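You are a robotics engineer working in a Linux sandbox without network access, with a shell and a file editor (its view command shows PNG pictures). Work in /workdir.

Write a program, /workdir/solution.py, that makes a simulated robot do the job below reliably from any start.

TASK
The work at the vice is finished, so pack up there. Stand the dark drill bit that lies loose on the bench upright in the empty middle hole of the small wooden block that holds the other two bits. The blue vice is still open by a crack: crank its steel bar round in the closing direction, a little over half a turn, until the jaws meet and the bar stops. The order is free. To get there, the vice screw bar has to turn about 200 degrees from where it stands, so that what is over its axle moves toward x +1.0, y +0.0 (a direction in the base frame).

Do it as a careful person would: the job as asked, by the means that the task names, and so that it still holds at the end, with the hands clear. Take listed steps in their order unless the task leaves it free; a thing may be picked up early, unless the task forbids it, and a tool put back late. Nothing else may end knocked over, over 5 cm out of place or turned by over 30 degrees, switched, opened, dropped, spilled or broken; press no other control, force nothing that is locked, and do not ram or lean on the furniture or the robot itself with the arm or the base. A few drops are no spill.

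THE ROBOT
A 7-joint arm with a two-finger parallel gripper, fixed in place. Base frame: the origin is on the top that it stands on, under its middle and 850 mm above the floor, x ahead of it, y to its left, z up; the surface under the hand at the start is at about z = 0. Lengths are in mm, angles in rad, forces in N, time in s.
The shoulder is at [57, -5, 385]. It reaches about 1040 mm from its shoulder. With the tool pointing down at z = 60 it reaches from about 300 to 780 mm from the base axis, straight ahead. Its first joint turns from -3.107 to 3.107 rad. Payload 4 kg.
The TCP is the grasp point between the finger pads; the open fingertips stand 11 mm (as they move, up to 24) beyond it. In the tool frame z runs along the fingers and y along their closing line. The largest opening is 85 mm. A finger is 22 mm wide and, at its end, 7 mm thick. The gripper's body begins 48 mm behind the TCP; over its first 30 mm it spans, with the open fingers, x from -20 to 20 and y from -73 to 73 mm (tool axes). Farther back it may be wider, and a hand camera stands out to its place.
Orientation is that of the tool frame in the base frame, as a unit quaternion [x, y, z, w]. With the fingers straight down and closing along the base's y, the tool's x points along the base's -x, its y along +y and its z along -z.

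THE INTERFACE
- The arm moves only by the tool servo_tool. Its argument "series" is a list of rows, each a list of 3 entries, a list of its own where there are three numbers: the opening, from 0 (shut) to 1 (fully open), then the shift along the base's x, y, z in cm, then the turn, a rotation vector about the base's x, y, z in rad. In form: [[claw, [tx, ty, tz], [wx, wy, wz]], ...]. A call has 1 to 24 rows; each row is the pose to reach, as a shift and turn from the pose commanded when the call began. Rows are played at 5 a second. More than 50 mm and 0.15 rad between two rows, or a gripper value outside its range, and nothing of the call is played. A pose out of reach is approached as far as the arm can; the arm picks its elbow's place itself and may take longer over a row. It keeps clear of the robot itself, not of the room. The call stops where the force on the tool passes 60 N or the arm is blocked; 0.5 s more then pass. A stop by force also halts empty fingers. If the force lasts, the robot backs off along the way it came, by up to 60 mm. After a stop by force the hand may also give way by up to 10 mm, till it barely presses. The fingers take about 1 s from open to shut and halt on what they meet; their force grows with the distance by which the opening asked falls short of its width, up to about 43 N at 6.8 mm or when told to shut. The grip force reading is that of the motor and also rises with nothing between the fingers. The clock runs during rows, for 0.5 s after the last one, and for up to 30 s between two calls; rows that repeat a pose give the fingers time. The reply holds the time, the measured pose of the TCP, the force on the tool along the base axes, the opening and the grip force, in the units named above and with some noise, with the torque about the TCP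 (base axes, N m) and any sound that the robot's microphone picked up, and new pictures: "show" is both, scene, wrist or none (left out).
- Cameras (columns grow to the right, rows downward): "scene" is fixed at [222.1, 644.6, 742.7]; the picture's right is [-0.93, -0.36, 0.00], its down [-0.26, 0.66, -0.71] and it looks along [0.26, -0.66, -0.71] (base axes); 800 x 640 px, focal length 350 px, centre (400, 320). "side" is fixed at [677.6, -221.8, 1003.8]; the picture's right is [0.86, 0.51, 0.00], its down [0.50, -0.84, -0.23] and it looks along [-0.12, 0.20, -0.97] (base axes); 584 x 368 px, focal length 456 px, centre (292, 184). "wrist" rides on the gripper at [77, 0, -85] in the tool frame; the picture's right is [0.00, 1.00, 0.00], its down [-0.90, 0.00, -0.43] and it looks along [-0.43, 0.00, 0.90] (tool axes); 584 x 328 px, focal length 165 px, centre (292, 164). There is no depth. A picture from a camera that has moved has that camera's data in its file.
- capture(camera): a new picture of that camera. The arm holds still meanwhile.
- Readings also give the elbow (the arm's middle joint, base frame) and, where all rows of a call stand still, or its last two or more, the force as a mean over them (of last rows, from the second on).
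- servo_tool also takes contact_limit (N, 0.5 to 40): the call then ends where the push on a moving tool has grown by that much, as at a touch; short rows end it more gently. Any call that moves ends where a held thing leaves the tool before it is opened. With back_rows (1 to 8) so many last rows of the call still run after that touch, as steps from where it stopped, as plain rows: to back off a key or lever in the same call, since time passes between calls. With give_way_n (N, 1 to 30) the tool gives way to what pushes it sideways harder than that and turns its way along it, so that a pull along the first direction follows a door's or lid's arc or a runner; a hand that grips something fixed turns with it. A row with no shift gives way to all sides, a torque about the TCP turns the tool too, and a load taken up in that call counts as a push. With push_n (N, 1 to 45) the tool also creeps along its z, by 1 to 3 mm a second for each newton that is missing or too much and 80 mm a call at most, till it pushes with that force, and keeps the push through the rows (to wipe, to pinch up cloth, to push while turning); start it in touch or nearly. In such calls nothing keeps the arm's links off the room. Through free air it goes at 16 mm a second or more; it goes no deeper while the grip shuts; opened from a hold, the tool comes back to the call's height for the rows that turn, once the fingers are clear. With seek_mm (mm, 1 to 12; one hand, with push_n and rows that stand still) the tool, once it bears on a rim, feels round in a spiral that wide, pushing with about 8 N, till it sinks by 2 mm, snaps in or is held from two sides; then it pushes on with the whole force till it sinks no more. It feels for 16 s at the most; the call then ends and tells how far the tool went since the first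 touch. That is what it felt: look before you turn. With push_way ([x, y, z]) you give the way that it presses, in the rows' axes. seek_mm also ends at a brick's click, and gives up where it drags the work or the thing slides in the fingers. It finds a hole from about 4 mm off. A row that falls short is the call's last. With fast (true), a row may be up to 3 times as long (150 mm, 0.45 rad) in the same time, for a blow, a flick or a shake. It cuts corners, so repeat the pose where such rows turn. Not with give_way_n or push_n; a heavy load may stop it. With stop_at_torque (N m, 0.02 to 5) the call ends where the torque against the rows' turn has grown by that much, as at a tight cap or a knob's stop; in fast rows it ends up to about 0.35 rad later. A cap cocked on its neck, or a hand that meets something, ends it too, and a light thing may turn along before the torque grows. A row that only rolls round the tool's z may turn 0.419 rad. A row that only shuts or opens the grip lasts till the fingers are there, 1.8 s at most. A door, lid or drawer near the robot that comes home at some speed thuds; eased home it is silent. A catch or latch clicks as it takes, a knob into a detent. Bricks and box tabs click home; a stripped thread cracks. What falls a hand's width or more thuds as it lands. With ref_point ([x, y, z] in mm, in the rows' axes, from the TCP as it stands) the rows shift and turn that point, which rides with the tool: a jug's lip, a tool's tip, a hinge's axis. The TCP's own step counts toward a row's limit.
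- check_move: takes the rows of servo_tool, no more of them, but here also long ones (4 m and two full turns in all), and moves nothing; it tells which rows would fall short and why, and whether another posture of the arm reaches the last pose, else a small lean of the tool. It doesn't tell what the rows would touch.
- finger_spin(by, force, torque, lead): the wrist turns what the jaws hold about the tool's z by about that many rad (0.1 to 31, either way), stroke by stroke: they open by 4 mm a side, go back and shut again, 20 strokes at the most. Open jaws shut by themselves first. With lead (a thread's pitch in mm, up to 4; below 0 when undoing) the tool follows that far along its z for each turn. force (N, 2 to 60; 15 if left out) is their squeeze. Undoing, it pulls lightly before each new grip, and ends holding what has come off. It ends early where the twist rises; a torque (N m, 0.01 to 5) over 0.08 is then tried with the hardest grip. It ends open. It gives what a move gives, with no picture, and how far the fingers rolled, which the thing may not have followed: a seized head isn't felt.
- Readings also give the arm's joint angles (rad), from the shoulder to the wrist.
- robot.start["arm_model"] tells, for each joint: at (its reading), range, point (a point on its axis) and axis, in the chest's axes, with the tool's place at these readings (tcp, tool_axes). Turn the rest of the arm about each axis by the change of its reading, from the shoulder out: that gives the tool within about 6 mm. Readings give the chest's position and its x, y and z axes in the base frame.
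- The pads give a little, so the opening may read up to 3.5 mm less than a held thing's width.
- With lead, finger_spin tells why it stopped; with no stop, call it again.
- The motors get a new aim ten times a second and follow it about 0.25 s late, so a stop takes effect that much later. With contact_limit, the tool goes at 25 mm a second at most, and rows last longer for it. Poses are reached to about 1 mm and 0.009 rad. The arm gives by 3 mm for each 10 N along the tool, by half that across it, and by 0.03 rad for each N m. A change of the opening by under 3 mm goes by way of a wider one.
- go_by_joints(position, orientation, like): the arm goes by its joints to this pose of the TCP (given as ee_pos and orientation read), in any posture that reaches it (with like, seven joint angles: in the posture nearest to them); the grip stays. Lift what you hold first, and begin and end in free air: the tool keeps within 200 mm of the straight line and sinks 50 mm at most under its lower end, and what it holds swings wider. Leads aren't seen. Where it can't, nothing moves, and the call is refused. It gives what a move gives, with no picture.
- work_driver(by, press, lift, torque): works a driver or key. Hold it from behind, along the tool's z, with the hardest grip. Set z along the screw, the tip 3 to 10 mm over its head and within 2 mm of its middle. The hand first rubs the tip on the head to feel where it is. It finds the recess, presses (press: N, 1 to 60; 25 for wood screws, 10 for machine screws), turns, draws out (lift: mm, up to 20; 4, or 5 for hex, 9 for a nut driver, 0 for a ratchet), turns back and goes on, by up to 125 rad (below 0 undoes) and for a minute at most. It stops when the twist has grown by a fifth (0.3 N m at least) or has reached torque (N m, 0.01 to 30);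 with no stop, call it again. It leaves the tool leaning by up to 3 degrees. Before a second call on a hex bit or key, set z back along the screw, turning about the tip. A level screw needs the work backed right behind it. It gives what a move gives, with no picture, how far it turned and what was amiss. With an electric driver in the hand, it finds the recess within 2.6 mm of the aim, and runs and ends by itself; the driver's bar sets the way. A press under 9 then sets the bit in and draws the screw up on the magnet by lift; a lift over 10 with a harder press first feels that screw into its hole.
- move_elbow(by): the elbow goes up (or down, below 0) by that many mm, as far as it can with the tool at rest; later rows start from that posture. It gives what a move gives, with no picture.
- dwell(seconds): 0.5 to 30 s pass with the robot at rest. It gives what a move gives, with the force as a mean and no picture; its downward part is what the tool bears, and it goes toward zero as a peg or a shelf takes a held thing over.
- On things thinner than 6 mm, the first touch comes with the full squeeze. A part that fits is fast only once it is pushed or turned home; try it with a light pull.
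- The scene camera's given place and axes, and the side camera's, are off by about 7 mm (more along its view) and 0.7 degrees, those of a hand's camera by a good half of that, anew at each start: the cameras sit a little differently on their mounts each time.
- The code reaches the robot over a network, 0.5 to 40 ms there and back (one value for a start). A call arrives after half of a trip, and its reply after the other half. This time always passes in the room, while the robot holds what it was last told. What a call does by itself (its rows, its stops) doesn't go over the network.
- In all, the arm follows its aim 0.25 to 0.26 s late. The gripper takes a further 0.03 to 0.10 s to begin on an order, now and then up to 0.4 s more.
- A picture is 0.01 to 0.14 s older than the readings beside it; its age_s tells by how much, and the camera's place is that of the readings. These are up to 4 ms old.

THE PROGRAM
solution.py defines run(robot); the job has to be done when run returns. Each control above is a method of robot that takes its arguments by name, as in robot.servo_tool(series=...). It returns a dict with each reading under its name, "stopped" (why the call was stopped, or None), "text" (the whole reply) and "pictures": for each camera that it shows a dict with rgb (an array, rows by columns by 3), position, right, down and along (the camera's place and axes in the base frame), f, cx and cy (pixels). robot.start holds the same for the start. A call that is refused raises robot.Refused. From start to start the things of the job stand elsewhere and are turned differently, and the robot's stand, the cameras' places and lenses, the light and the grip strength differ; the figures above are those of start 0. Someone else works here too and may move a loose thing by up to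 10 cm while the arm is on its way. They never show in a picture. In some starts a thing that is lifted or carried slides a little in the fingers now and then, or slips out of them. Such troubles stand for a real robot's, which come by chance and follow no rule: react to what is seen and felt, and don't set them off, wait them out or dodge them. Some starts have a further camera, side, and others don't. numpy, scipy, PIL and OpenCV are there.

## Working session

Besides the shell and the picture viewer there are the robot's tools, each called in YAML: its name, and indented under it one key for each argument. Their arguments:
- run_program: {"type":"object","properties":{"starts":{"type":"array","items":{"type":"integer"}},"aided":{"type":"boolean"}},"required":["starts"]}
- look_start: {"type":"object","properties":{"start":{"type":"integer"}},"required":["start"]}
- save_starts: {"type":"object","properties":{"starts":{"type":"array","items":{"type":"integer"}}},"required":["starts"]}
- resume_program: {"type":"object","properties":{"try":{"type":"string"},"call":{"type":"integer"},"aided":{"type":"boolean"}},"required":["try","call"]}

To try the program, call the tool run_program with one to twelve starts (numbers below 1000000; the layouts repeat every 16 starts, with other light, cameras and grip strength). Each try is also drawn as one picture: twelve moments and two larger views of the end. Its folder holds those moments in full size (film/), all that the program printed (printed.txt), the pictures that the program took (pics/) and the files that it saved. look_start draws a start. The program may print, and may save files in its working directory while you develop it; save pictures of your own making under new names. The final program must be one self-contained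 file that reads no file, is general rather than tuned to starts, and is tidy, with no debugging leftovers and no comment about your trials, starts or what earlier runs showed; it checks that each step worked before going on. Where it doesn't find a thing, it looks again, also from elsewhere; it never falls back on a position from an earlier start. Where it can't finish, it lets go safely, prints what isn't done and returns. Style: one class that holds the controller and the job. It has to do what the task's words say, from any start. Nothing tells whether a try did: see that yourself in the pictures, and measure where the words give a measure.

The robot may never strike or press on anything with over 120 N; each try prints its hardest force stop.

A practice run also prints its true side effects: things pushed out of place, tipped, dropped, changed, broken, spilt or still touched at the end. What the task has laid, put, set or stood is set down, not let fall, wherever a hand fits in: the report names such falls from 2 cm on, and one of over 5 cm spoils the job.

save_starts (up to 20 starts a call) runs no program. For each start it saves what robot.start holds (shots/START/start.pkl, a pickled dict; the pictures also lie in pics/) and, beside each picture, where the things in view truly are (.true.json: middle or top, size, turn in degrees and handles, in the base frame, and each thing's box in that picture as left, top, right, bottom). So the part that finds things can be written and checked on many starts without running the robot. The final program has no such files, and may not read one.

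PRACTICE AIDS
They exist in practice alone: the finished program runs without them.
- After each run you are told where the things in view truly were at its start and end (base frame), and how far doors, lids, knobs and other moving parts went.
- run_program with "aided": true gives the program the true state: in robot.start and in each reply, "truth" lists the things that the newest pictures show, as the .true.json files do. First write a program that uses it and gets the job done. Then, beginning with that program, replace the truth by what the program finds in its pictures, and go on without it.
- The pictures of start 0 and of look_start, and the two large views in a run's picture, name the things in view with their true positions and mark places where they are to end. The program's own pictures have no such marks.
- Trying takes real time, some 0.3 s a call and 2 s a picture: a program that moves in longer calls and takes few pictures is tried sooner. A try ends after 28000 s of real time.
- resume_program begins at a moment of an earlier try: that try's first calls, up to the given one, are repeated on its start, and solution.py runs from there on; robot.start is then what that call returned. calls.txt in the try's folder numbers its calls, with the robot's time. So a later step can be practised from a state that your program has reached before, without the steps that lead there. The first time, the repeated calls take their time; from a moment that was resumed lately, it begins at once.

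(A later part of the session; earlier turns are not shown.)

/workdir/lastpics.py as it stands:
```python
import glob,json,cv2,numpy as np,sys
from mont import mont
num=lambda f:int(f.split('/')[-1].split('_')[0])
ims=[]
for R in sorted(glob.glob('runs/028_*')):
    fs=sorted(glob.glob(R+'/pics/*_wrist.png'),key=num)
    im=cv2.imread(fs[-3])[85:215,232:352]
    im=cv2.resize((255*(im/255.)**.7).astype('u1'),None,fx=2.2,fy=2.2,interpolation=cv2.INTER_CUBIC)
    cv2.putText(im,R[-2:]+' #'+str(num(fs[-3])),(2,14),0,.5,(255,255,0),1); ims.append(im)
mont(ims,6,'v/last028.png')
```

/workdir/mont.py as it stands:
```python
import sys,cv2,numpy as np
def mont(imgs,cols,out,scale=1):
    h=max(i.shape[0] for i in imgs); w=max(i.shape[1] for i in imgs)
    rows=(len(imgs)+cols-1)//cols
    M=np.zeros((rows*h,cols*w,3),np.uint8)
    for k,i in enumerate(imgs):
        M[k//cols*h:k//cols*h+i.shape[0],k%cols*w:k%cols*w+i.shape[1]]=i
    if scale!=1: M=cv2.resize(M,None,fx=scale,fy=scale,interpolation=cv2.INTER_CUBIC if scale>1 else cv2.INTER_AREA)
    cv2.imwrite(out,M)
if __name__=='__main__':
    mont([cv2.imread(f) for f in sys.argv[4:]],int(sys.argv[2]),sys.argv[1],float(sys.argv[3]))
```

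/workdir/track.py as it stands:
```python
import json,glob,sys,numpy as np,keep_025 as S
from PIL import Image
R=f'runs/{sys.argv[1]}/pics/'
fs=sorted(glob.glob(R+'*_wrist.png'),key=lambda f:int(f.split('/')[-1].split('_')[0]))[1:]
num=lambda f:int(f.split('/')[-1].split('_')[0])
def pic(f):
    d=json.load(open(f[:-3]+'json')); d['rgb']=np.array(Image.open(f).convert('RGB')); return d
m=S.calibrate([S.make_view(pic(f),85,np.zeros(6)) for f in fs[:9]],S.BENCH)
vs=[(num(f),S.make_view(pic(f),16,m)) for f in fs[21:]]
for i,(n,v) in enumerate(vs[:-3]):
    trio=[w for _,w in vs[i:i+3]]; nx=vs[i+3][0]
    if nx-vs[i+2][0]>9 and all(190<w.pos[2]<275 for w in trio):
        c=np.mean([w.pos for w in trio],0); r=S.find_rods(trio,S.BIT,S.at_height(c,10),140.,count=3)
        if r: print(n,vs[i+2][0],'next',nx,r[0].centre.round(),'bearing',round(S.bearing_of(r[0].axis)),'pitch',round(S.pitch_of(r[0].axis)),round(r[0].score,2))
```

run_program:
  starts: [102,103,104,105,106,107,108,109,110,111,112,113]
  aided: false

```text
start 102: the program ran to its end; ended at 310 s after 245 calls; force stops 0; side effects: none; picture: runs/034_start102/film.png
truly, at the start (base frame, mm): medium drill bit middle [601.0, -28.0, 3.0], turned 180.0 degrees; bit block slot top [437.0, -287.0, 7.0], turned 157.0 degrees; vice screw bar middle [780.0, 198.0, 46.0], turned to 200.0 degrees (shut 0.0, open 200.0); marked pine block middle [450.0, -140.0, 18.0], turned -176.0 degrees; thick drill bit middle [398.0, -271.0, 61.0], turned 157.0 degrees; timber batten middle [470.0, 50.0, 20.0], turned -178.0 degrees; thin drill bit middle [476.0, -304.0, 49.0], turned 157.0 degrees; rusty steel plate middle [710.0, -160.0, 6.0], turned 175.0 degrees; drill bit block middle [437.0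, -287.0, 15.0], turned 157.0 degrees; wire wheel middle [650.0, -280.0, 25.0], turned 180.0 degrees; eye bolt middle [735.0, -265.0, 4.0], turned -75.0 degrees; vice jaw middle [780.0, 123.0, 70.0], slid to 3.3 (shut 0.0, open 80.0); cardboard box lid middle [215.0, -248.0, 76.0], turned -175.0 degrees; coach bolt middle [770.0, -350.0, 12.0], turned -20.0 degrees; bolt middle [840.0, -260.0, 9.0], turned -152.0 degrees
truly, at the end (base frame, mm): medium drill bit middle [437.0, -287.0, 55.0], turned -11.0 degrees; bit block slot top [437.0, -287.0, 7.0], turned 157.0 degrees; vice screw bar middle [780.0, 195.0, 46.0], turned to 0.0 degrees (shut 0.0, open 200.0); thick drill bit middle [398.0, -270.0, 61.0], turned 157.0 degrees; marked pine block middle [450.0, -140.0, 18.0], turned -176.0 degrees; thin drill bit middle [475.0, -303.0, 49.0], turned 157.0 degrees; drill bit block middle [437.0, -287.0, 15.0], turned 157.0 degrees; cardboard box lid middle [215.0, -248.0, 76.0], turned -175.0 degrees; timber batten middle [470.0, 50.0, 20.0], turned -178.0 degrees; wire wheel middle [650.0, -280.0, 25.0], turned 180.0 degrees; rusty steel plate middle [710.0, -160.0, 6.0], turned 175.0 degrees; eye bolt middle [735.0, -265.0, 4.0], turned -75.0 degrees; sealed battery middle [197.0, -492.0, 48.0], turned -179.0 degrees; drill chuck middle [40.0, -254.0, 36.0], turned to 0.0 degrees (shut 0.0, open 360.0); white rag middle [436.0, -551.0, 22.0], its own corners [[548.0, -547.0, 3.0], [453.0, -629.0, 4.0], [314.0, -619.0, 3.0], [401.0, -438.0, 3.0]], 31% lying open; coach bolt middle [770.0, -350.0, 12.0], turned -20.0 degrees
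truly, parts that move: vice screw bar turns from 0 (shut) to 200 (open) degrees: 200 at the start, -0 to 200 on the way, 0 at the end; vice jaw slides from 0 (shut) to 80 (open) mm: 3.3 at the start, 0 to 3.3 on the way, 0 at the end; drill chuck turns from 0 (shut) to 360 (open) degrees: 0 at the start, 0 to 0 on the way, 0 at the end; cream charger black clamp lever turns from 0 (shut) to 28 (open) degrees: -0 at the start, -0 to -0 on the way, -0 at the end
The vice is shut.
The bit stands in its hole.

start 103: the program ran to its end; ended at 347 s after 282 calls; force stops 0; side effects: none; picture: runs/034_start103/film.png
truly, at the start (base frame, mm): medium drill bit middle [601.0, -28.0, 3.0], turned 180.0 degrees; bit block slot top [612.0, -453.0, 7.0], turned -120.0 degrees; vice screw bar middle [780.0, 198.0, 46.0], turned to 200.0 degrees (shut 0.0, open 200.0); marked pine block middle [450.0, -140.0, 18.0], turned -176.0 degrees; wire wheel middle [650.0, -280.0, 25.0], turned -180.0 degrees; thick drill bit middle [591.0, -490.0, 61.0], turned -120.0 degrees; cardboard box lid middle [215.0, -248.0, 76.0], turned -175.0 degrees; rusty steel plate middle [710.0, -160.0, 6.0], turned 175.0 degrees; drill bit block middle [612.0, -453.0, 15.0], turned -120.0 degrees; eye bolt middle [735.0, -265.0, 4.0], turned -75.0 degrees; timber batten middle [470.0, 50.0, 20.0], turned -178.0 degrees; coach bolt middle [770.0, -350.0, 12.0], turned -20.0 degrees
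truly, at the end (base frame, mm): medium drill bit middle [613.0, -453.0, 55.0], turned 62.0 degrees; bit block slot top [613.0, -454.0, 7.0], turned -120.0 degrees; vice screw bar middle [780.0, 195.0, 46.0], turned to -0.0 degrees (shut 0.0, open 200.0); thick drill bit middle [592.0, -490.0, 61.0], turned -120.0 degrees; wire wheel middle [650.0, -280.0, 25.0], turned -180.0 degrees; drill bit block middle [613.0, -454.0, 15.0], turned -120.0 degrees; coach bolt middle [770.0, -350.0, 12.0], turned -20.0 degrees; eye bolt middle [735.0, -265.0, 4.0], turned -75.0 degrees; rusty steel plate middle [710.0, -160.0, 6.0], turned 175.0 degrees; marked pine block middle [450.0, -140.0, 18.0], turned -176.0 degrees; white rag middle [436.0, -551.0, 22.0], its own corners [[548.0, -547.0, 3.0], [453.0, -629.0, 4.0], [314.0, -618.0, 3.0], [401.0, -438.0, 3.0]], 31% lying open; bolt middle [840.0, -260.0, 9.0], turned -152.0 degrees; polystyrene block middle [502.0, -704.0, 67.0], turned -157.0 degrees; cardboard box lid middle [215.0, -248.0, 76.0], turned -175.0 degrees; sealed battery middle [197.0, -492.0, 48.0], turned -179.0 degrees
truly, parts that move: vice screw bar turns from 0 (shut) to 200 (open) degrees: 200 at the start, -0 to 200 on the way, -0 at the end; vice jaw slides from 0 (shut) to 80 (open) mm: 3.3 at the start, 0 to 3.3 on the way, -0 at the end; drill chuck turns from 0 (shut) to 360 (open) degrees: 0 at the start, 0 to 0 on the way, 0 at the end
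The vice is shut.
The bit stands in its hole.

start 104: the program ran to its end; ended at 546 s after 552 calls; force stops 0; side effects: none; picture: runs/034_start104/film.png
truly, at the start (base frame, mm): medium drill bit middle [651.0, -28.0, 3.0], turned 180.0 degrees; bit block slot top [541.0, -292.0, 7.0], turned -170.0 degrees; vice screw bar middle [830.0, 198.0, 46.0], turned to 200.0 degrees (shut 0.0, open 200.0); cardboard box lid middle [265.0, -248.0, 76.0], turned -175.0 degrees; sealed battery middle [247.0, -492.0, 48.0], turned -179.0 degrees; thick drill bit middle [499.0, -299.0, 61.0], turned -170.0 degrees; mower battery middle [217.0, -625.0, 79.0], turned -179.0 degrees; white rag middle [486.0, -551.0, 22.0], its own corners [[598.0, -547.0, 3.0], [503.0, -629.0, 4.0], [364.0, -619.0, 3.0], [451.0, -438.0, 3.0]], 31% lying open; drill bit block middle [541.0, -292.0, 15.0], turned -170.0 degrees; thin drill bit middle [582.0, -285.0, 49.0], turned -170.0 degrees; drill chuck middle [90.0, -254.0, 36.0], turned to 0.0 degrees (shut 0.0, open 360.0); drill plug middle [92.0, -193.0, 21.0], turned 32.0 degrees; marked pine block middle [500.0, -140.0, 18.0], turned -176.0 degrees; cream charger black clamp lever middle [45.0, -413.0, 7.0], turned to -0.0 degrees (shut 0.0, open 28.0); long card packer middle [33.0, -335.0, 21.0], turned -175.0 degrees; cream charger black clamp middle [56.0, -438.0, 8.0], turned -8.0 degrees
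truly, at the end (base frame, mm): medium drill bit middle [541.0, -292.0, 55.0], turned -78.0 degrees; bit block slot top [542.0, -292.0, 7.0], turned -170.0 degrees; vice screw bar middle [830.0, 195.0, 46.0], turned to -0.0 degrees (shut 0.0, open 200.0); thick drill bit middle [500.0, -299.0, 61.0], turned -170.0 degrees; marked pine block middle [500.0, -140.0, 18.0], turned -176.0 degrees; thin drill bit middle [583.0, -285.0, 49.0], turned -170.0 degrees; drill bit block middle [542.0, -292.0, 15.0], turned -170.0 degrees; cardboard box lid middle [265.0, -248.0, 76.0], turned -175.0 degrees; wire wheel middle [700.0, -280.0, 25.0], turned 180.0 degrees; timber batten middle [520.0, 50.0, 20.0], turned -178.0 degrees; rusty steel plate middle [760.0, -160.0, 6.0], turned 175.0 degrees; eye bolt middle [785.0, -265.0, 4.0], turned -75.0 degrees; coach bolt middle [820.0, -350.0, 12.0], turned -20.0 degrees; white rag middle [486.0, -551.0, 22.0], its own corners [[598.0, -547.0, 3.0], [503.0, -629.0, 4.0], [364.0, -619.0, 3.0], [451.0, -438.0, 3.0]], 31% lying open; sealed battery middle [247.0, -492.0, 48.0], turned -179.0 degrees; bolt middle [890.0, -260.0, 9.0], turned -152.0 degrees
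truly, parts that move: vice screw bar turns from 0 (shut) to 200 (open) degrees: 200 at the start, -0 to 200 on the way, -0 at the end; drill chuck turns from 0 (shut) to 360 (open) degrees: 0 at the start, 0 to 0 on the way, 0 at the end; cream charger black clamp lever turns from 0 (shut) to 28 (open) degrees: -0 at the start, -0 to -0 on the way, -0 at the end; vice jaw slides from 0 (shut) to 80 (open) mm: 3.3 at the start, 0 to 3.3 on the way, -0 at the end
Trying again: the bit isn't in the fingers.
Trying again: the bit isn't in the fingers.
Trying again: the bit isn't in the fingers.
Trying again: the bit isn't in the fingers.
Trying again: the bit isn't in the fingers.
The vice is shut.
The bit stands in its hole.

start 105: the program ran to its end; ended at 293 s after 235 calls; force stops 0; side effects: none; picture: runs/034_start105/film.png
truly, at the start (base frame, mm): medium drill bit middle [601.0, -28.0, 3.0], turned 180.0 degrees; bit block slot top [445.0, -325.0, 7.0], turned 163.0 degrees; vice screw bar middle [780.0, 198.0, 46.0], turned to 200.0 degrees (shut 0.0, open 200.0); marked pine block middle [450.0, -140.0, 18.0], turned -176.0 degrees; thick drill bit middle [405.0, -313.0, 61.0], turned 163.0 degrees; thin drill bit middle [485.0, -337.0, 49.0], turned 163.0 degrees; timber batten middle [470.0, 50.0, 20.0], turned -178.0 degrees; wire wheel middle [650.0, -280.0, 25.0], turned 180.0 degrees; drill bit block middle [445.0, -325.0, 15.0], turned 163.0 degrees; rusty steel plate middle [710.0, -160.0, 6.0], turned 175.0 degrees; eye bolt middle [735.0, -265.0, 4.0], turned -75.0 degrees; cardboard box lid middle [215.0, -248.0, 76.0], turned -175.0 degrees; coach bolt middle [770.0, -350.0, 12.0], turned -20.0 degrees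; vice jaw middle [780.0, 123.0, 70.0], slid to 3.3 (shut 0.0, open 80.0); bolt middle [840.0, -260.0, 9.0], turned -152.0 degrees
truly, at the end (base frame, mm): medium drill bit middle [446.0, -325.0, 55.0], turned -15.0 degrees; bit block slot top [446.0, -325.0, 7.0], turned 163.0 degrees; vice screw bar middle [780.0, 195.0, 46.0], turned to -0.0 degrees (shut 0.0, open 200.0); thick drill bit middle [405.0, -313.0, 61.0], turned 163.0 degrees; marked pine block middle [450.0, -140.0, 18.0], turned -176.0 degrees; thin drill bit middle [486.0, -337.0, 49.0], turned 163.0 degrees; drill bit block middle [446.0, -325.0, 15.0], turned 163.0 degrees; cardboard box lid middle [215.0, -248.0, 76.0], turned -175.0 degrees; wire wheel middle [650.0, -280.0, 25.0], turned 180.0 degrees; timber batten middle [470.0, 50.0, 20.0], turned -178.0 degrees; rusty steel plate middle [710.0, -160.0, 6.0], turned 175.0 degrees; eye bolt middle [735.0, -265.0, 4.0], turned -75.0 degrees; white rag middle [436.0, -551.0, 22.0], its own corners [[548.0, -547.0, 3.0], [453.0, -629.0, 4.0], [314.0, -619.0, 3.0], [401.0, -438.0, 3.0]], 31% lying open; sealed battery middle [197.0, -492.0, 48.0], turned -179.0 degrees; drill chuck middle [40.0, -254.0, 36.0], turned to 0.0 degrees (shut 0.0, open 360.0); coach bolt middle [770.0, -350.0, 12.0], turned -20.0 degrees
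truly, parts that move: vice screw bar turns from 0 (shut) to 200 (open) degrees: 200 at the start, -0 to 200.3 on the way, -0 at the end; vice jaw slides from 0 (shut) to 80 (open) mm: 3.3 at the start, 0 to 3.3 on the way, -0 at the end; drill chuck turns from 0 (shut) to 360 (open) degrees: 0 at the start, 0 to 0 on the way, 0 at the end; cream charger black clamp lever turns from 0 (shut) to 28 (open) degrees: -0 at the start, -0 to -0 on the way, -0 at the end
The vice is shut.
The bit stands in its hole.

start 106: the program ran to its end; ended at 277 s after 225 calls; force stops 0; side effects: none; picture: runs/034_start106/film.png
truly, at the start (base frame, mm): medium drill bit middle [651.0, -28.0, 3.0], turned 180.0 degrees; bit block slot top [531.0, -310.0, 7.0], turned -94.0 degrees; vice screw bar middle [830.0, 198.0, 46.0], turned to 200.0 degrees (shut 0.0, open 200.0); timber batten middle [520.0, 50.0, 20.0], turned -178.0 degrees; marked pine block middle [500.0, -140.0, 18.0], turned -176.0 degrees; vice jaw middle [830.0, 123.0, 70.0], slid to 3.3 (shut 0.0, open 80.0); thin drill bit middle [534.0, -268.0, 49.0], turned -94.0 degrees; rusty steel plate middle [760.0, -160.0, 6.0], turned 175.0 degrees
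truly, at the end (base frame, mm): medium drill bit middle [532.0, -310.0, 55.0], turned -41.0 degrees; bit block slot top [532.0, -310.0, 7.0], turned -94.0 degrees; vice screw bar middle [830.0, 195.0, 46.0], turned to -0.0 degrees (shut 0.0, open 200.0); marked pine block middle [500.0, -140.0, 18.0], turned -176.0 degrees; thick drill bit middle [529.0, -352.0, 61.0], turned -94.0 degrees; drill bit block middle [532.0, -310.0, 15.0], turned -94.0 degrees; cardboard box lid middle [265.0, -248.0, 76.0], turned -175.0 degrees; wire wheel middle [700.0, -280.0, 25.0], turned 180.0 degrees; timber batten middle [520.0, 50.0, 20.0], turned -178.0 degrees; rusty steel plate middle [760.0, -160.0, 6.0], turned 175.0 degrees; eye bolt middle [785.0, -265.0, 4.0], turned -75.0 degrees; white rag middle [486.0, -551.0, 22.0], its own corners [[598.0, -547.0, 3.0], [503.0, -629.0, 4.0], [364.0, -619.0, 3.0], [451.0, -438.0, 3.0]], 31% lying open; coach bolt middle [820.0, -350.0, 12.0], turned -20.0 degrees; sealed battery middle [247.0, -492.0, 48.0], turned -179.0 degrees; drill plug middle [92.0, -193.0, 21.0], turned 32.0 degrees; drill chuck middle [90.0, -254.0, 36.0], turned to 0.0 degrees (shut 0.0, open 360.0)
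truly, parts that move: vice screw bar turns from 0 (shut) to 200 (open) degrees: 200 at the start, 0 to 200 on the way, -0 at the end; vice jaw slides from 0 (shut) to 80 (open) mm: 3.3 at the start, 0 to 3.3 on the way, -0 at the end; drill chuck turns from 0 (shut) to 360 (open) degrees: 0 at the start, 0 to 0 on the way, 0 at the end
The vice is shut.
The bit stands in its hole.

start 107: the program ran to its end; ended at 361 s after 337 calls; force stops 0; side effects: none; picture: runs/034_start107/film.png
truly, at the start (base frame, mm): medium drill bit middle [651.0, -28.0, 3.0], turned 180.0 degrees; bit block slot top [670.0, -414.0, 7.0], turned -67.0 degrees; vice screw bar middle [830.0, 198.0, 46.0], turned to 200.0 degrees (shut 0.0, open 200.0); cardboard box lid middle [265.0, -248.0, 76.0], turned -175.0 degrees; sealed battery middle [247.0, -492.0, 48.0], turned -179.0 degrees; marked pine block middle [500.0, -140.0, 18.0], turned -176.0 degrees; white rag middle [486.0, -551.0, 22.0], its own corners [[598.0, -547.0, 3.0], [503.0, -629.0, 4.0], [364.0, -619.0, 3.0], [451.0, -438.0, 3.0]], 31% lying open; drill chuck middle [90.0, -254.0, 36.0], turned to 0.0 degrees (shut 0.0, open 360.0); thick drill bit middle [686.0, -453.0, 61.0], turned -67.0 degrees; mower battery middle [217.0, -625.0, 79.0], turned -179.0 degrees; drill bit block middle [670.0, -414.0, 15.0], turned -67.0 degrees; drill plug middle [92.0, -193.0, 21.0], turned 32.0 degrees; wire wheel middle [700.0, -280.0, 25.0], turned 180.0 degrees; long card packer middle [33.0, -335.0, 21.0], turned -175.0 degrees
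truly, at the end (base frame, mm): medium drill bit middle [669.0, -414.0, 55.0], turned 126.0 degrees; bit block slot top [669.0, -414.0, 7.0], turned -67.0 degrees; vice screw bar middle [830.0, 195.0, 46.0], turned to -0.0 degrees (shut 0.0, open 200.0); thick drill bit middle [686.0, -452.0, 61.0], turned -67.0 degrees; wire wheel middle [700.0, -280.0, 25.0], turned 180.0 degrees; drill bit block middle [669.0, -414.0, 15.0], turned -67.0 degrees; eye bolt middle [785.0, -265.0, 4.0], turned -75.0 degrees; coach bolt middle [820.0, -350.0, 12.0], turned -20.0 degrees; rusty steel plate middle [760.0, -160.0, 6.0], turned 175.0 degrees; marked pine block middle [500.0, -140.0, 18.0], turned -176.0 degrees; white rag middle [486.0, -551.0, 22.0], its own corners [[598.0, -547.0, 3.0], [503.0, -629.0, 4.0], [364.0, -619.0, 3.0], [451.0, -438.0, 3.0]], 31% lying open; bolt middle [890.0, -260.0, 9.0], turned -152.0 degrees; cardboard box lid middle [265.0, -248.0, 76.0], turned -175.0 degrees; timber batten middle [520.0, 50.0, 20.0], turned -178.0 degrees; polystyrene block middle [552.0, -704.0, 67.0], turned -157.0 degrees
truly, parts that move: vice screw bar turns from 0 (shut) to 200 (open) degrees: 200 at the start, -0 to 200 on the way, -0 at the end; drill chuck turns from 0 (shut) to 360 (open) degrees: 0 at the start, 0 to 0 on the way, 0 at the end; vice jaw slides from 0 (shut) to 80 (open) mm: 3.3 at the start, 0 to 3.3 on the way, 0 at the end
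Trying again: the bit isn't in the fingers.
The vice is shut.
The bit stands in its hole.

start 108: the program ran to its end; ended at 274 s after 227 calls; force stops 0; side effects: none; picture: runs/034_start108/film.png
truly, at the start (base frame, mm): medium drill bit middle [651.0, -28.0, 3.0], turned 180.0 degrees; bit block slot top [484.0, -303.0, 7.0], turned 1.0 degrees; vice screw bar middle [830.0, 198.0, 46.0], turned to 200.0 degrees (shut 0.0, open 200.0); marked pine block middle [500.0, -140.0, 18.0], turned -176.0 degrees; timber batten middle [520.0, 50.0, 20.0], turned -178.0 degrees; thick drill bit middle [526.0, -303.0, 61.0], turned 1.0 degrees; thin drill bit middle [442.0, -304.0, 49.0], turned 1.0 degrees; drill bit block middle [484.0, -303.0, 15.0], turned 1.0 degrees; rusty steel plate middle [760.0, -160.0, 6.0], turned 175.0 degrees; wire wheel middle [700.0, -280.0, 25.0], turned 180.0 degrees; cardboard box lid middle [265.0, -248.0, 76.0], turned -175.0 degrees; eye bolt middle [785.0, -265.0, 4.0], turned -75.0 degrees; vice jaw middle [830.0, 123.0, 70.0], slid to 3.3 (shut 0.0, open 80.0)
truly, at the end (base frame, mm): medium drill bit middle [483.0, -305.0, 55.0], turned -166.0 degrees; bit block slot top [484.0, -305.0, 7.0], turned 1.0 degrees; vice screw bar middle [830.0, 195.0, 46.0], turned to 0.0 degrees (shut 0.0, open 200.0); thin drill bit middle [442.0, -306.0, 49.0], turned 1.0 degrees; thick drill bit middle [526.0, -304.0, 61.0], turned 1.0 degrees; marked pine block middle [500.0, -140.0, 18.0], turned -176.0 degrees; drill bit block middle [484.0, -305.0, 15.0], turned 1.0 degrees; cardboard box lid middle [265.0, -248.0, 76.0], turned -175.0 degrees; timber batten middle [520.0, 50.0, 20.0], turned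 -178.0 degrees; wire wheel middle [700.0, -280.0, 25.0], turned 180.0 degrees; rusty steel plate middle [760.0, -160.0, 6.0], turned 175.0 degrees; sealed battery middle [247.0, -492.0, 48.0], turned -179.0 degrees; eye bolt middle [785.0, -265.0, 4.0], turned -75.0 degrees; white rag middle [486.0, -551.0, 22.0], its own corners [[598.0, -547.0, 3.0], [503.0, -629.0, 4.0], [364.0, -619.0, 3.0], [451.0, -438.0, 3.0]], 31% lying open; drill plug middle [92.0, -193.0, 21.0], turned 32.0 degrees; drill chuck middle [90.0, -254.0, 36.0], turned to 0.0 degrees (shut 0.0, open 360.0)
truly, parts that move: vice screw bar turns from 0 (shut) to 200 (open) degrees: 200 at the start, -0 to 200.1 on the way, 0 at the end; vice jaw slides from 0 (shut) to 80 (open) mm: 3.3 at the start, 0 to 3.3 on the way, 0 at the end; drill chuck turns from 0 (shut) to 360 (open) degrees: 0 at the start, 0 to 0 on the way, 0 at the end; cream charger black clamp lever turns from 0 (shut) to 28 (open) degrees: -0 at the start, -0 to -0 on the way, -0 at the end
The vice is shut.
The bit stands in its hole.

start 109: the program ran to its end; ended at 290 s after 229 calls; force stops 0; side effects: none; picture: runs/034_start109/film.png
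truly, at the start (base frame, mm): medium drill bit middle [601.0, -28.0, 3.0], turned 180.0 degrees; bit block slot top [478.0, -276.0, 7.0], turned -83.0 degrees; vice screw bar middle [780.0, 198.0, 46.0], turned to 200.0 degrees (shut 0.0, open 200.0); timber batten middle [470.0, 50.0, 20.0], turned -178.0 degrees; marked pine block middle [450.0, -140.0, 18.0], turned -176.0 degrees; thin drill bit middle [473.0, -234.0, 49.0], turned -83.0 degrees; vice jaw middle [780.0, 123.0, 70.0], slid to 3.3 (shut 0.0, open 80.0); rusty steel plate middle [710.0, -160.0, 6.0], turned 175.0 degrees; thick drill bit middle [483.0, -318.0, 61.0], turned -83.0 degrees; drill bit block middle [478.0, -276.0, 15.0], turned -83.0 degrees; wire wheel middle [650.0, -280.0, 25.0], turned 180.0 degrees; eye bolt middle [735.0, -265.0, 4.0], turned -75.0 degrees
truly, at the end (base frame, mm): medium drill bit middle [478.0, -274.0, 55.0], turned -40.0 degrees; bit block slot top [478.0, -275.0, 7.0], turned -83.0 degrees; vice screw bar middle [780.0, 195.0, 46.0], turned to -0.0 degrees (shut 0.0, open 200.0); thin drill bit middle [473.0, -233.0, 49.0], turned -83.0 degrees; marked pine block middle [450.0, -140.0, 18.0], turned -176.0 degrees; thick drill bit middle [483.0, -316.0, 61.0], turned -83.0 degrees; drill bit block middle [478.0, -275.0, 15.0], turned -83.0 degrees; cardboard box lid middle [215.0, -248.0, 76.0], turned -175.0 degrees; timber batten middle [470.0, 50.0, 20.0], turned -178.0 degrees; wire wheel middle [650.0, -280.0, 25.0], turned 180.0 degrees; rusty steel plate middle [710.0, -160.0, 6.0], turned 175.0 degrees; eye bolt middle [735.0, -265.0, 4.0], turned -75.0 degrees; coach bolt middle [770.0, -350.0, 12.0], turned -20.0 degrees; white rag middle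 [436.0, -551.0, 22.0], its own corners [[548.0, -547.0, 3.0], [453.0, -629.0, 4.0], [314.0, -619.0, 3.0], [401.0, -438.0, 3.0]], 31% lying open; sealed battery middle [197.0, -492.0, 48.0], turned -179.0 degrees; drill plug middle [42.0, -193.0, 21.0], turned 32.0 degrees
truly, parts that move: vice screw bar turns from 0 (shut) to 200 (open) degrees: 200 at the start, -0 to 200 on the way, -0 at the end; vice jaw slides from 0 (shut) to 80 (open) mm: 3.3 at the start, 0 to 3.3 on the way, -0 at the end; drill chuck turns from 0 (shut) to 360 (open) degrees: 0 at the start, 0 to 0 on the way, 0 at the end
The vice is shut.
The bit stands in its hole.

start 110: the program ran to its end; ended at 275 s after 225 calls; force stops 0; side effects: none; picture: runs/034_start110/film.png
truly, at the start (base frame, mm): medium drill bit middle [601.0, -28.0, 3.0], turned 180.0 degrees; bit block slot top [475.0, -353.0, 7.0], turned 155.0 degrees; vice screw bar middle [780.0, 198.0, 46.0], turned to 200.0 degrees (shut 0.0, open 200.0); timber batten middle [470.0, 50.0, 20.0], turned -178.0 degrees
truly, at the end (base frame, mm): medium drill bit middle [474.0, -351.0, 55.0], turned -12.0 degrees; bit block slot top [474.0, -352.0, 7.0], turned 155.0 degrees; vice screw bar middle [780.0, 195.0, 46.0], turned to -0.0 degrees (shut 0.0, open 200.0); thick drill bit middle [435.0, -334.0, 61.0], turned 155.0 degrees; thin drill bit middle [512.0, -369.0, 49.0], turned 155.0 degrees; marked pine block middle [450.0, -140.0, 18.0], turned -176.0 degrees; drill bit block middle [474.0, -352.0, 15.0], turned 155.0 degrees; cardboard box lid middle [215.0, -248.0, 76.0], turned -175.0 degrees; wire wheel middle [650.0, -280.0, 25.0], turned 180.0 degrees; rusty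 steel plate middle [710.0, -160.0, 6.0], turned 175.0 degrees; eye bolt middle [735.0, -265.0, 4.0], turned -75.0 degrees; timber batten middle [470.0, 50.0, 20.0], turned -178.0 degrees; white rag middle [436.0, -551.0, 22.0], its own corners [[548.0, -547.0, 3.0], [453.0, -629.0, 4.0], [314.0, -619.0, 3.0], [401.0, -438.0, 3.0]], 31% lying open; coach bolt middle [770.0, -350.0, 12.0], turned -20.0 degrees; sealed battery middle [197.0, -492.0, 48.0], turned -179.0 degrees; bolt middle [840.0, -260.0, 9.0], turned -152.0 degrees
truly, parts that move: vice screw bar turns from 0 (shut) to 200 (open) degrees: 200 at the start, -0 to 200 on the way, -0 at the end; vice jaw slides from 0 (shut) to 80 (open) mm: 3.3 at the start, 0 to 3.3 on the way, 0 at the end; cream charger black clamp lever turns from 0 (shut) to 28 (open) degrees: -0 at the start, -0 to -0 on the way, -0 at the end; drill chuck turns from 0 (shut) to 360 (open) degrees: 0 at the start, 0 to 0 on the way, 0 at the end
The vice is shut.
The bit stands in its hole.

start 111: the program ran to its end; ended at 268 s after 228 calls; force stops 0; side effects: none; picture: runs/034_start111/film.png
truly, at the start (base frame, mm): medium drill bit middle [651.0, -28.0, 3.0], turned 180.0 degrees; bit block slot top [592.0, -340.0, 7.0], turned 19.0 degrees; vice screw bar middle [830.0, 198.0, 46.0], turned to 200.0 degrees (shut 0.0, open 200.0); cardboard box lid middle [265.0, -248.0, 76.0], turned -175.0 degrees; thick drill bit middle [631.0, -326.0, 61.0], turned 19.0 degrees; drill bit block middle [592.0, -340.0, 15.0], turned 19.0 degrees; sealed battery middle [247.0, -492.0, 48.0], turned -179.0 degrees; marked pine block middle [500.0, -140.0, 18.0], turned -176.0 degrees; white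 rag middle [486.0, -551.0, 22.0], its own corners [[598.0, -547.0, 3.0], [503.0, -629.0, 4.0], [364.0, -619.0, 3.0], [451.0, -438.0, 3.0]], 31% lying open; wire wheel middle [700.0, -280.0, 25.0], turned 180.0 degrees; mower battery middle [217.0, -625.0, 79.0], turned -179.0 degrees
truly, at the end (base frame, mm): medium drill bit middle [593.0, -341.0, 55.0], turned 173.0 degrees; bit block slot top [592.0, -340.0, 7.0], turned 19.0 degrees; vice screw bar middle [830.0, 195.0, 46.0], turned to -0.0 degrees (shut 0.0, open 200.0); thick drill bit middle [632.0, -326.0, 61.0], turned 19.0 degrees; thin drill bit middle [553.0, -354.0, 49.0], turned 19.0 degrees; marked pine block middle [500.0, -140.0, 18.0], turned -176.0 degrees; drill bit block middle [592.0, -340.0, 15.0], turned 19.0 degrees; wire wheel middle [700.0, -280.0, 25.0], turned 180.0 degrees; rusty steel plate middle [760.0, -160.0, 6.0], turned 175.0 degrees; eye bolt middle [785.0, -265.0, 4.0], turned -75.0 degrees; cardboard box lid middle [265.0, -248.0, 76.0], turned -175.0 degrees; coach bolt middle [820.0, -350.0, 12.0], turned -20.0 degrees; timber batten middle [520.0, 50.0, 20.0], turned -178.0 degrees; white rag middle [486.0, -551.0, 22.0], its own corners [[598.0, -547.0, 3.0], [503.0, -629.0, 4.0], [364.0, -619.0, 3.0], [451.0, -438.0, 3.0]], 31% lying open; bolt middle [890.0, -260.0, 9.0], turned -152.0 degrees; sealed battery middle [247.0, -492.0, 48.0], turned -179.0 degrees
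truly, parts that move: vice screw bar turns from 0 (shut) to 200 (open) degrees: 200 at the start, -0 to 200 on the way, -0 at the end; vice jaw slides from 0 (shut) to 80 (open) mm: 3.3 at the start, -0 to 3.3 on the way, 0 at the end; drill chuck turns from 0 (shut) to 360 (open) degrees: 0 at the start, 0 to 0 on the way, 0 at the end
The vice is shut.
The bit stands in its hole.

start 112: the program ran to its end; ended at 262 s after 223 calls; force stops 0; side effects: none; picture: runs/034_start112/film.png
truly, at the start (base frame, mm): medium drill bit middle [651.0, -28.0, 3.0], turned 180.0 degrees; bit block slot top [574.0, -346.0, 7.0], turned 117.0 degrees; vice screw bar middle [830.0, 198.0, 46.0], turned to 200.0 degrees (shut 0.0, open 200.0); timber batten middle [520.0, 50.0, 20.0], turned -178.0 degrees; marked pine block middle [500.0, -140.0, 18.0], turned -176.0 degrees; thick drill bit middle [555.0, -309.0, 61.0], turned 117.0 degrees; cardboard box lid middle [265.0, -248.0, 76.0], turned -175.0 degrees; rusty steel plate middle [760.0, -160.0, 6.0], turned 175.0 degrees; drill bit block middle [574.0, -346.0, 15.0], turned 117.0 degrees; wire wheel middle [700.0, -280.0, 25.0], turned 180.0 degrees; vice jaw middle [830.0, 123.0, 70.0], slid to 3.3 (shut 0.0, open 80.0); thin drill bit middle [593.0, -384.0, 49.0], turned 117.0 degrees
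truly, at the end (base frame, mm): medium drill bit middle [573.0, -347.0, 55.0], turned 160.0 degrees; bit block slot top [573.0, -347.0, 7.0], turned 116.0 degrees; vice screw bar middle [830.0, 195.0, 46.0], turned to -0.0 degrees (shut 0.0, open 200.0); thick drill bit middle [554.0, -309.0, 61.0], turned 116.0 degrees; marked pine block middle [500.0, -140.0, 18.0], turned -176.0 degrees; thin drill bit middle [592.0, -384.0, 49.0], turned 116.0 degrees; drill bit block middle [573.0, -347.0, 15.0], turned 116.0 degrees; wire wheel middle [700.0, -280.0, 25.0], turned 180.0 degrees; cardboard box lid middle [265.0, -248.0, 76.0], turned -175.0 degrees; rusty steel plate middle [760.0, -160.0, 6.0], turned 175.0 degrees; eye bolt middle [785.0, -265.0, 4.0], turned -75.0 degrees; timber batten middle [520.0, 50.0, 20.0], turned -178.0 degrees; coach bolt middle [820.0, -350.0, 12.0], turned -20.0 degrees; white rag middle [486.0, -551.0, 22.0], its own corners [[598.0, -547.0, 3.0], [503.0, -629.0, 4.0], [364.0, -619.0, 3.0], [451.0, -438.0, 3.0]], 31% lying open; bolt middle [890.0, -260.0, 9.0], turned -152.0 degrees; sealed battery middle [247.0, -492.0, 48.0], turned -179.0 degrees
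truly, parts that move: vice screw bar turns from 0 (shut) to 200 (open) degrees: 200 at the start, -0 to 200 on the way, -0 at the end; vice jaw slides from 0 (shut) to 80 (open) mm: 3.3 at the start, 0 to 3.3 on the way, 0 at the end; drill chuck turns from 0 (shut) to 360 (open) degrees: 0 at the start, 0 to 0 on the way, 0 at the end
The vice is shut.
The bit stands in its hole.

start 113: the program ran to its end; ended at 272 s after 228 calls; force stops 0; side effects: none; picture: runs/034_start113/film.png
truly, at the start (base frame, mm): medium drill bit middle [651.0, -28.0, 3.0], turned 180.0 degrees; bit block slot top [533.0, -261.0, 7.0], turned 141.0 degrees; vice screw bar middle [830.0, 198.0, 46.0], turned to 200.0 degrees (shut 0.0, open 200.0); timber batten middle [520.0, 50.0, 20.0], turned -178.0 degrees; marked pine block middle [500.0, -140.0, 18.0], turned -176.0 degrees; vice jaw middle [830.0, 123.0, 70.0], slid to 3.3 (shut 0.0, open 80.0); thick drill bit middle [500.0, -235.0, 61.0], turned 141.0 degrees; rusty steel plate middle [760.0, -160.0, 6.0], turned 175.0 degrees; thin drill bit middle [566.0, -288.0, 49.0], turned 141.0 degrees; drill bit block middle [533.0, -261.0, 15.0], turned 141.0 degrees
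truly, at the end (base frame, mm): medium drill bit middle [533.0, -262.0, 55.0], turned 174.0 degrees; bit block slot top [533.0, -262.0, 7.0], turned 141.0 degrees; vice screw bar middle [830.0, 195.0, 46.0], turned to -0.0 degrees (shut 0.0, open 200.0); thick drill bit middle [500.0, -235.0, 61.0], turned 141.0 degrees; marked pine block middle [500.0, -140.0, 18.0], turned -176.0 degrees; thin drill bit middle [566.0, -288.0, 49.0], turned 141.0 degrees; drill bit block middle [533.0, -262.0, 15.0], turned 141.0 degrees; cardboard box lid middle [265.0, -248.0, 76.0], turned -175.0 degrees; timber batten middle [520.0, 50.0, 20.0], turned -178.0 degrees; wire wheel middle [700.0, -280.0, 25.0], turned 180.0 degrees; rusty steel plate middle [760.0, -160.0, 6.0], turned 175.0 degrees; eye bolt middle [785.0, -265.0, 4.0], turned -75.0 degrees; card scrap middle [139.0, -155.0, 2.0], turned -160.0 degrees; coach bolt middle [820.0, -350.0, 12.0], turned -20.0 degrees; white rag middle [486.0, -551.0, 22.0], its own corners [[598.0, -547.0, 3.0], [503.0, -629.0, 4.0], [364.0, -619.0, 3.0], [451.0, -438.0, 3.0]], 31% lying open; sealed battery middle [247.0, -492.0, 48.0], turned -179.0 degrees
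truly, parts that move: vice screw bar turns from 0 (shut) to 200 (open) degrees: 200 at the start, -0 to 200 on the way, -0 at the end; vice jaw slides from 0 (shut) to 80 (open) mm: 3.3 at the start, 0 to 3.3 on the way, -0 at the end; drill chuck turns from 0 (shut) to 360 (open) degrees: 0 at the start, 0 to 0 on the way, 0 at the end
The vice is shut.
The bit stands in its hole.
```

```bash
cd /workdir; cmp solution.py keep_034.py && cmp solution.py runs/034_start113/solution.py && echo same; sed -i 's/028_\*/034_*/; s/last028/last034/; s/R\[-2:\]/R[-3:]/; s/fx=2.2,fy=2.2/fx=1.8,fy=1.8/' lastpics.py && python3 lastpics.py; for s in 104 107; do echo == $s; python3 track.py 034_start$s | cut -d' ' -f5-; done
```

```text
same
== 104
[650. -31.   4.] bearing 91 pitch -3 0.83
[ 543. -106.   37.] bearing 94 pitch 4 0.81
[535. -78.  25.] bearing 81 pitch -28 0.75
[534. -81.  29.] bearing 74 pitch -36 0.72
[ 541. -107.   36.] bearing 95 pitch 5 0.72
[ 543. -104.   34.] bearing 97 pitch 5 0.75
== 107
[651. -30.   1.] bearing 92 pitch 1 0.82
[ 542. -101.   36.] bearing 95 pitch -3 0.77
[542. -82.  30.] bearing 95 pitch -39 0.8
[ 542. -104.   35.] bearing 95 pitch -3 0.76
```

View /workdir/v/last034.png

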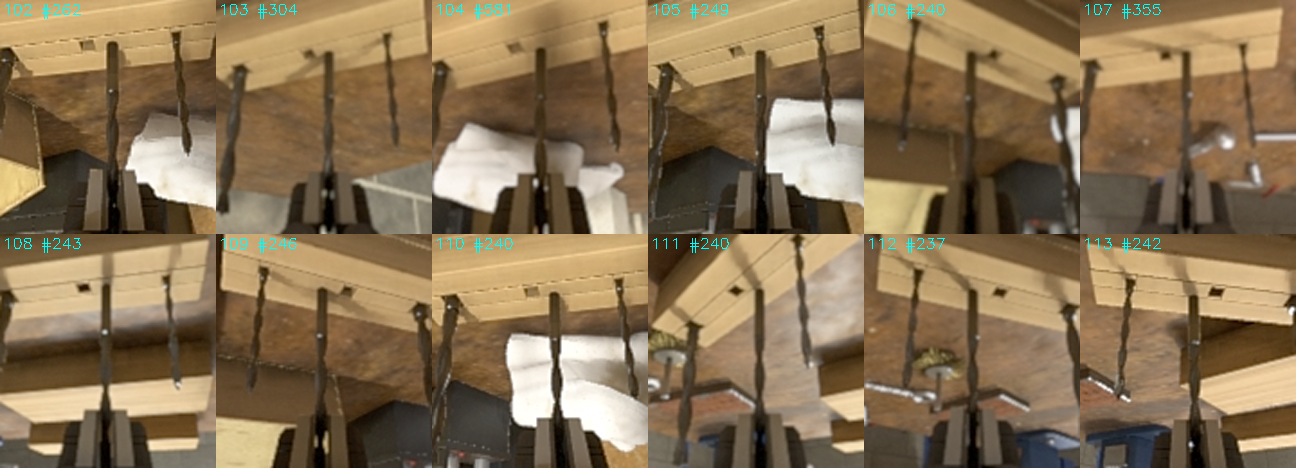

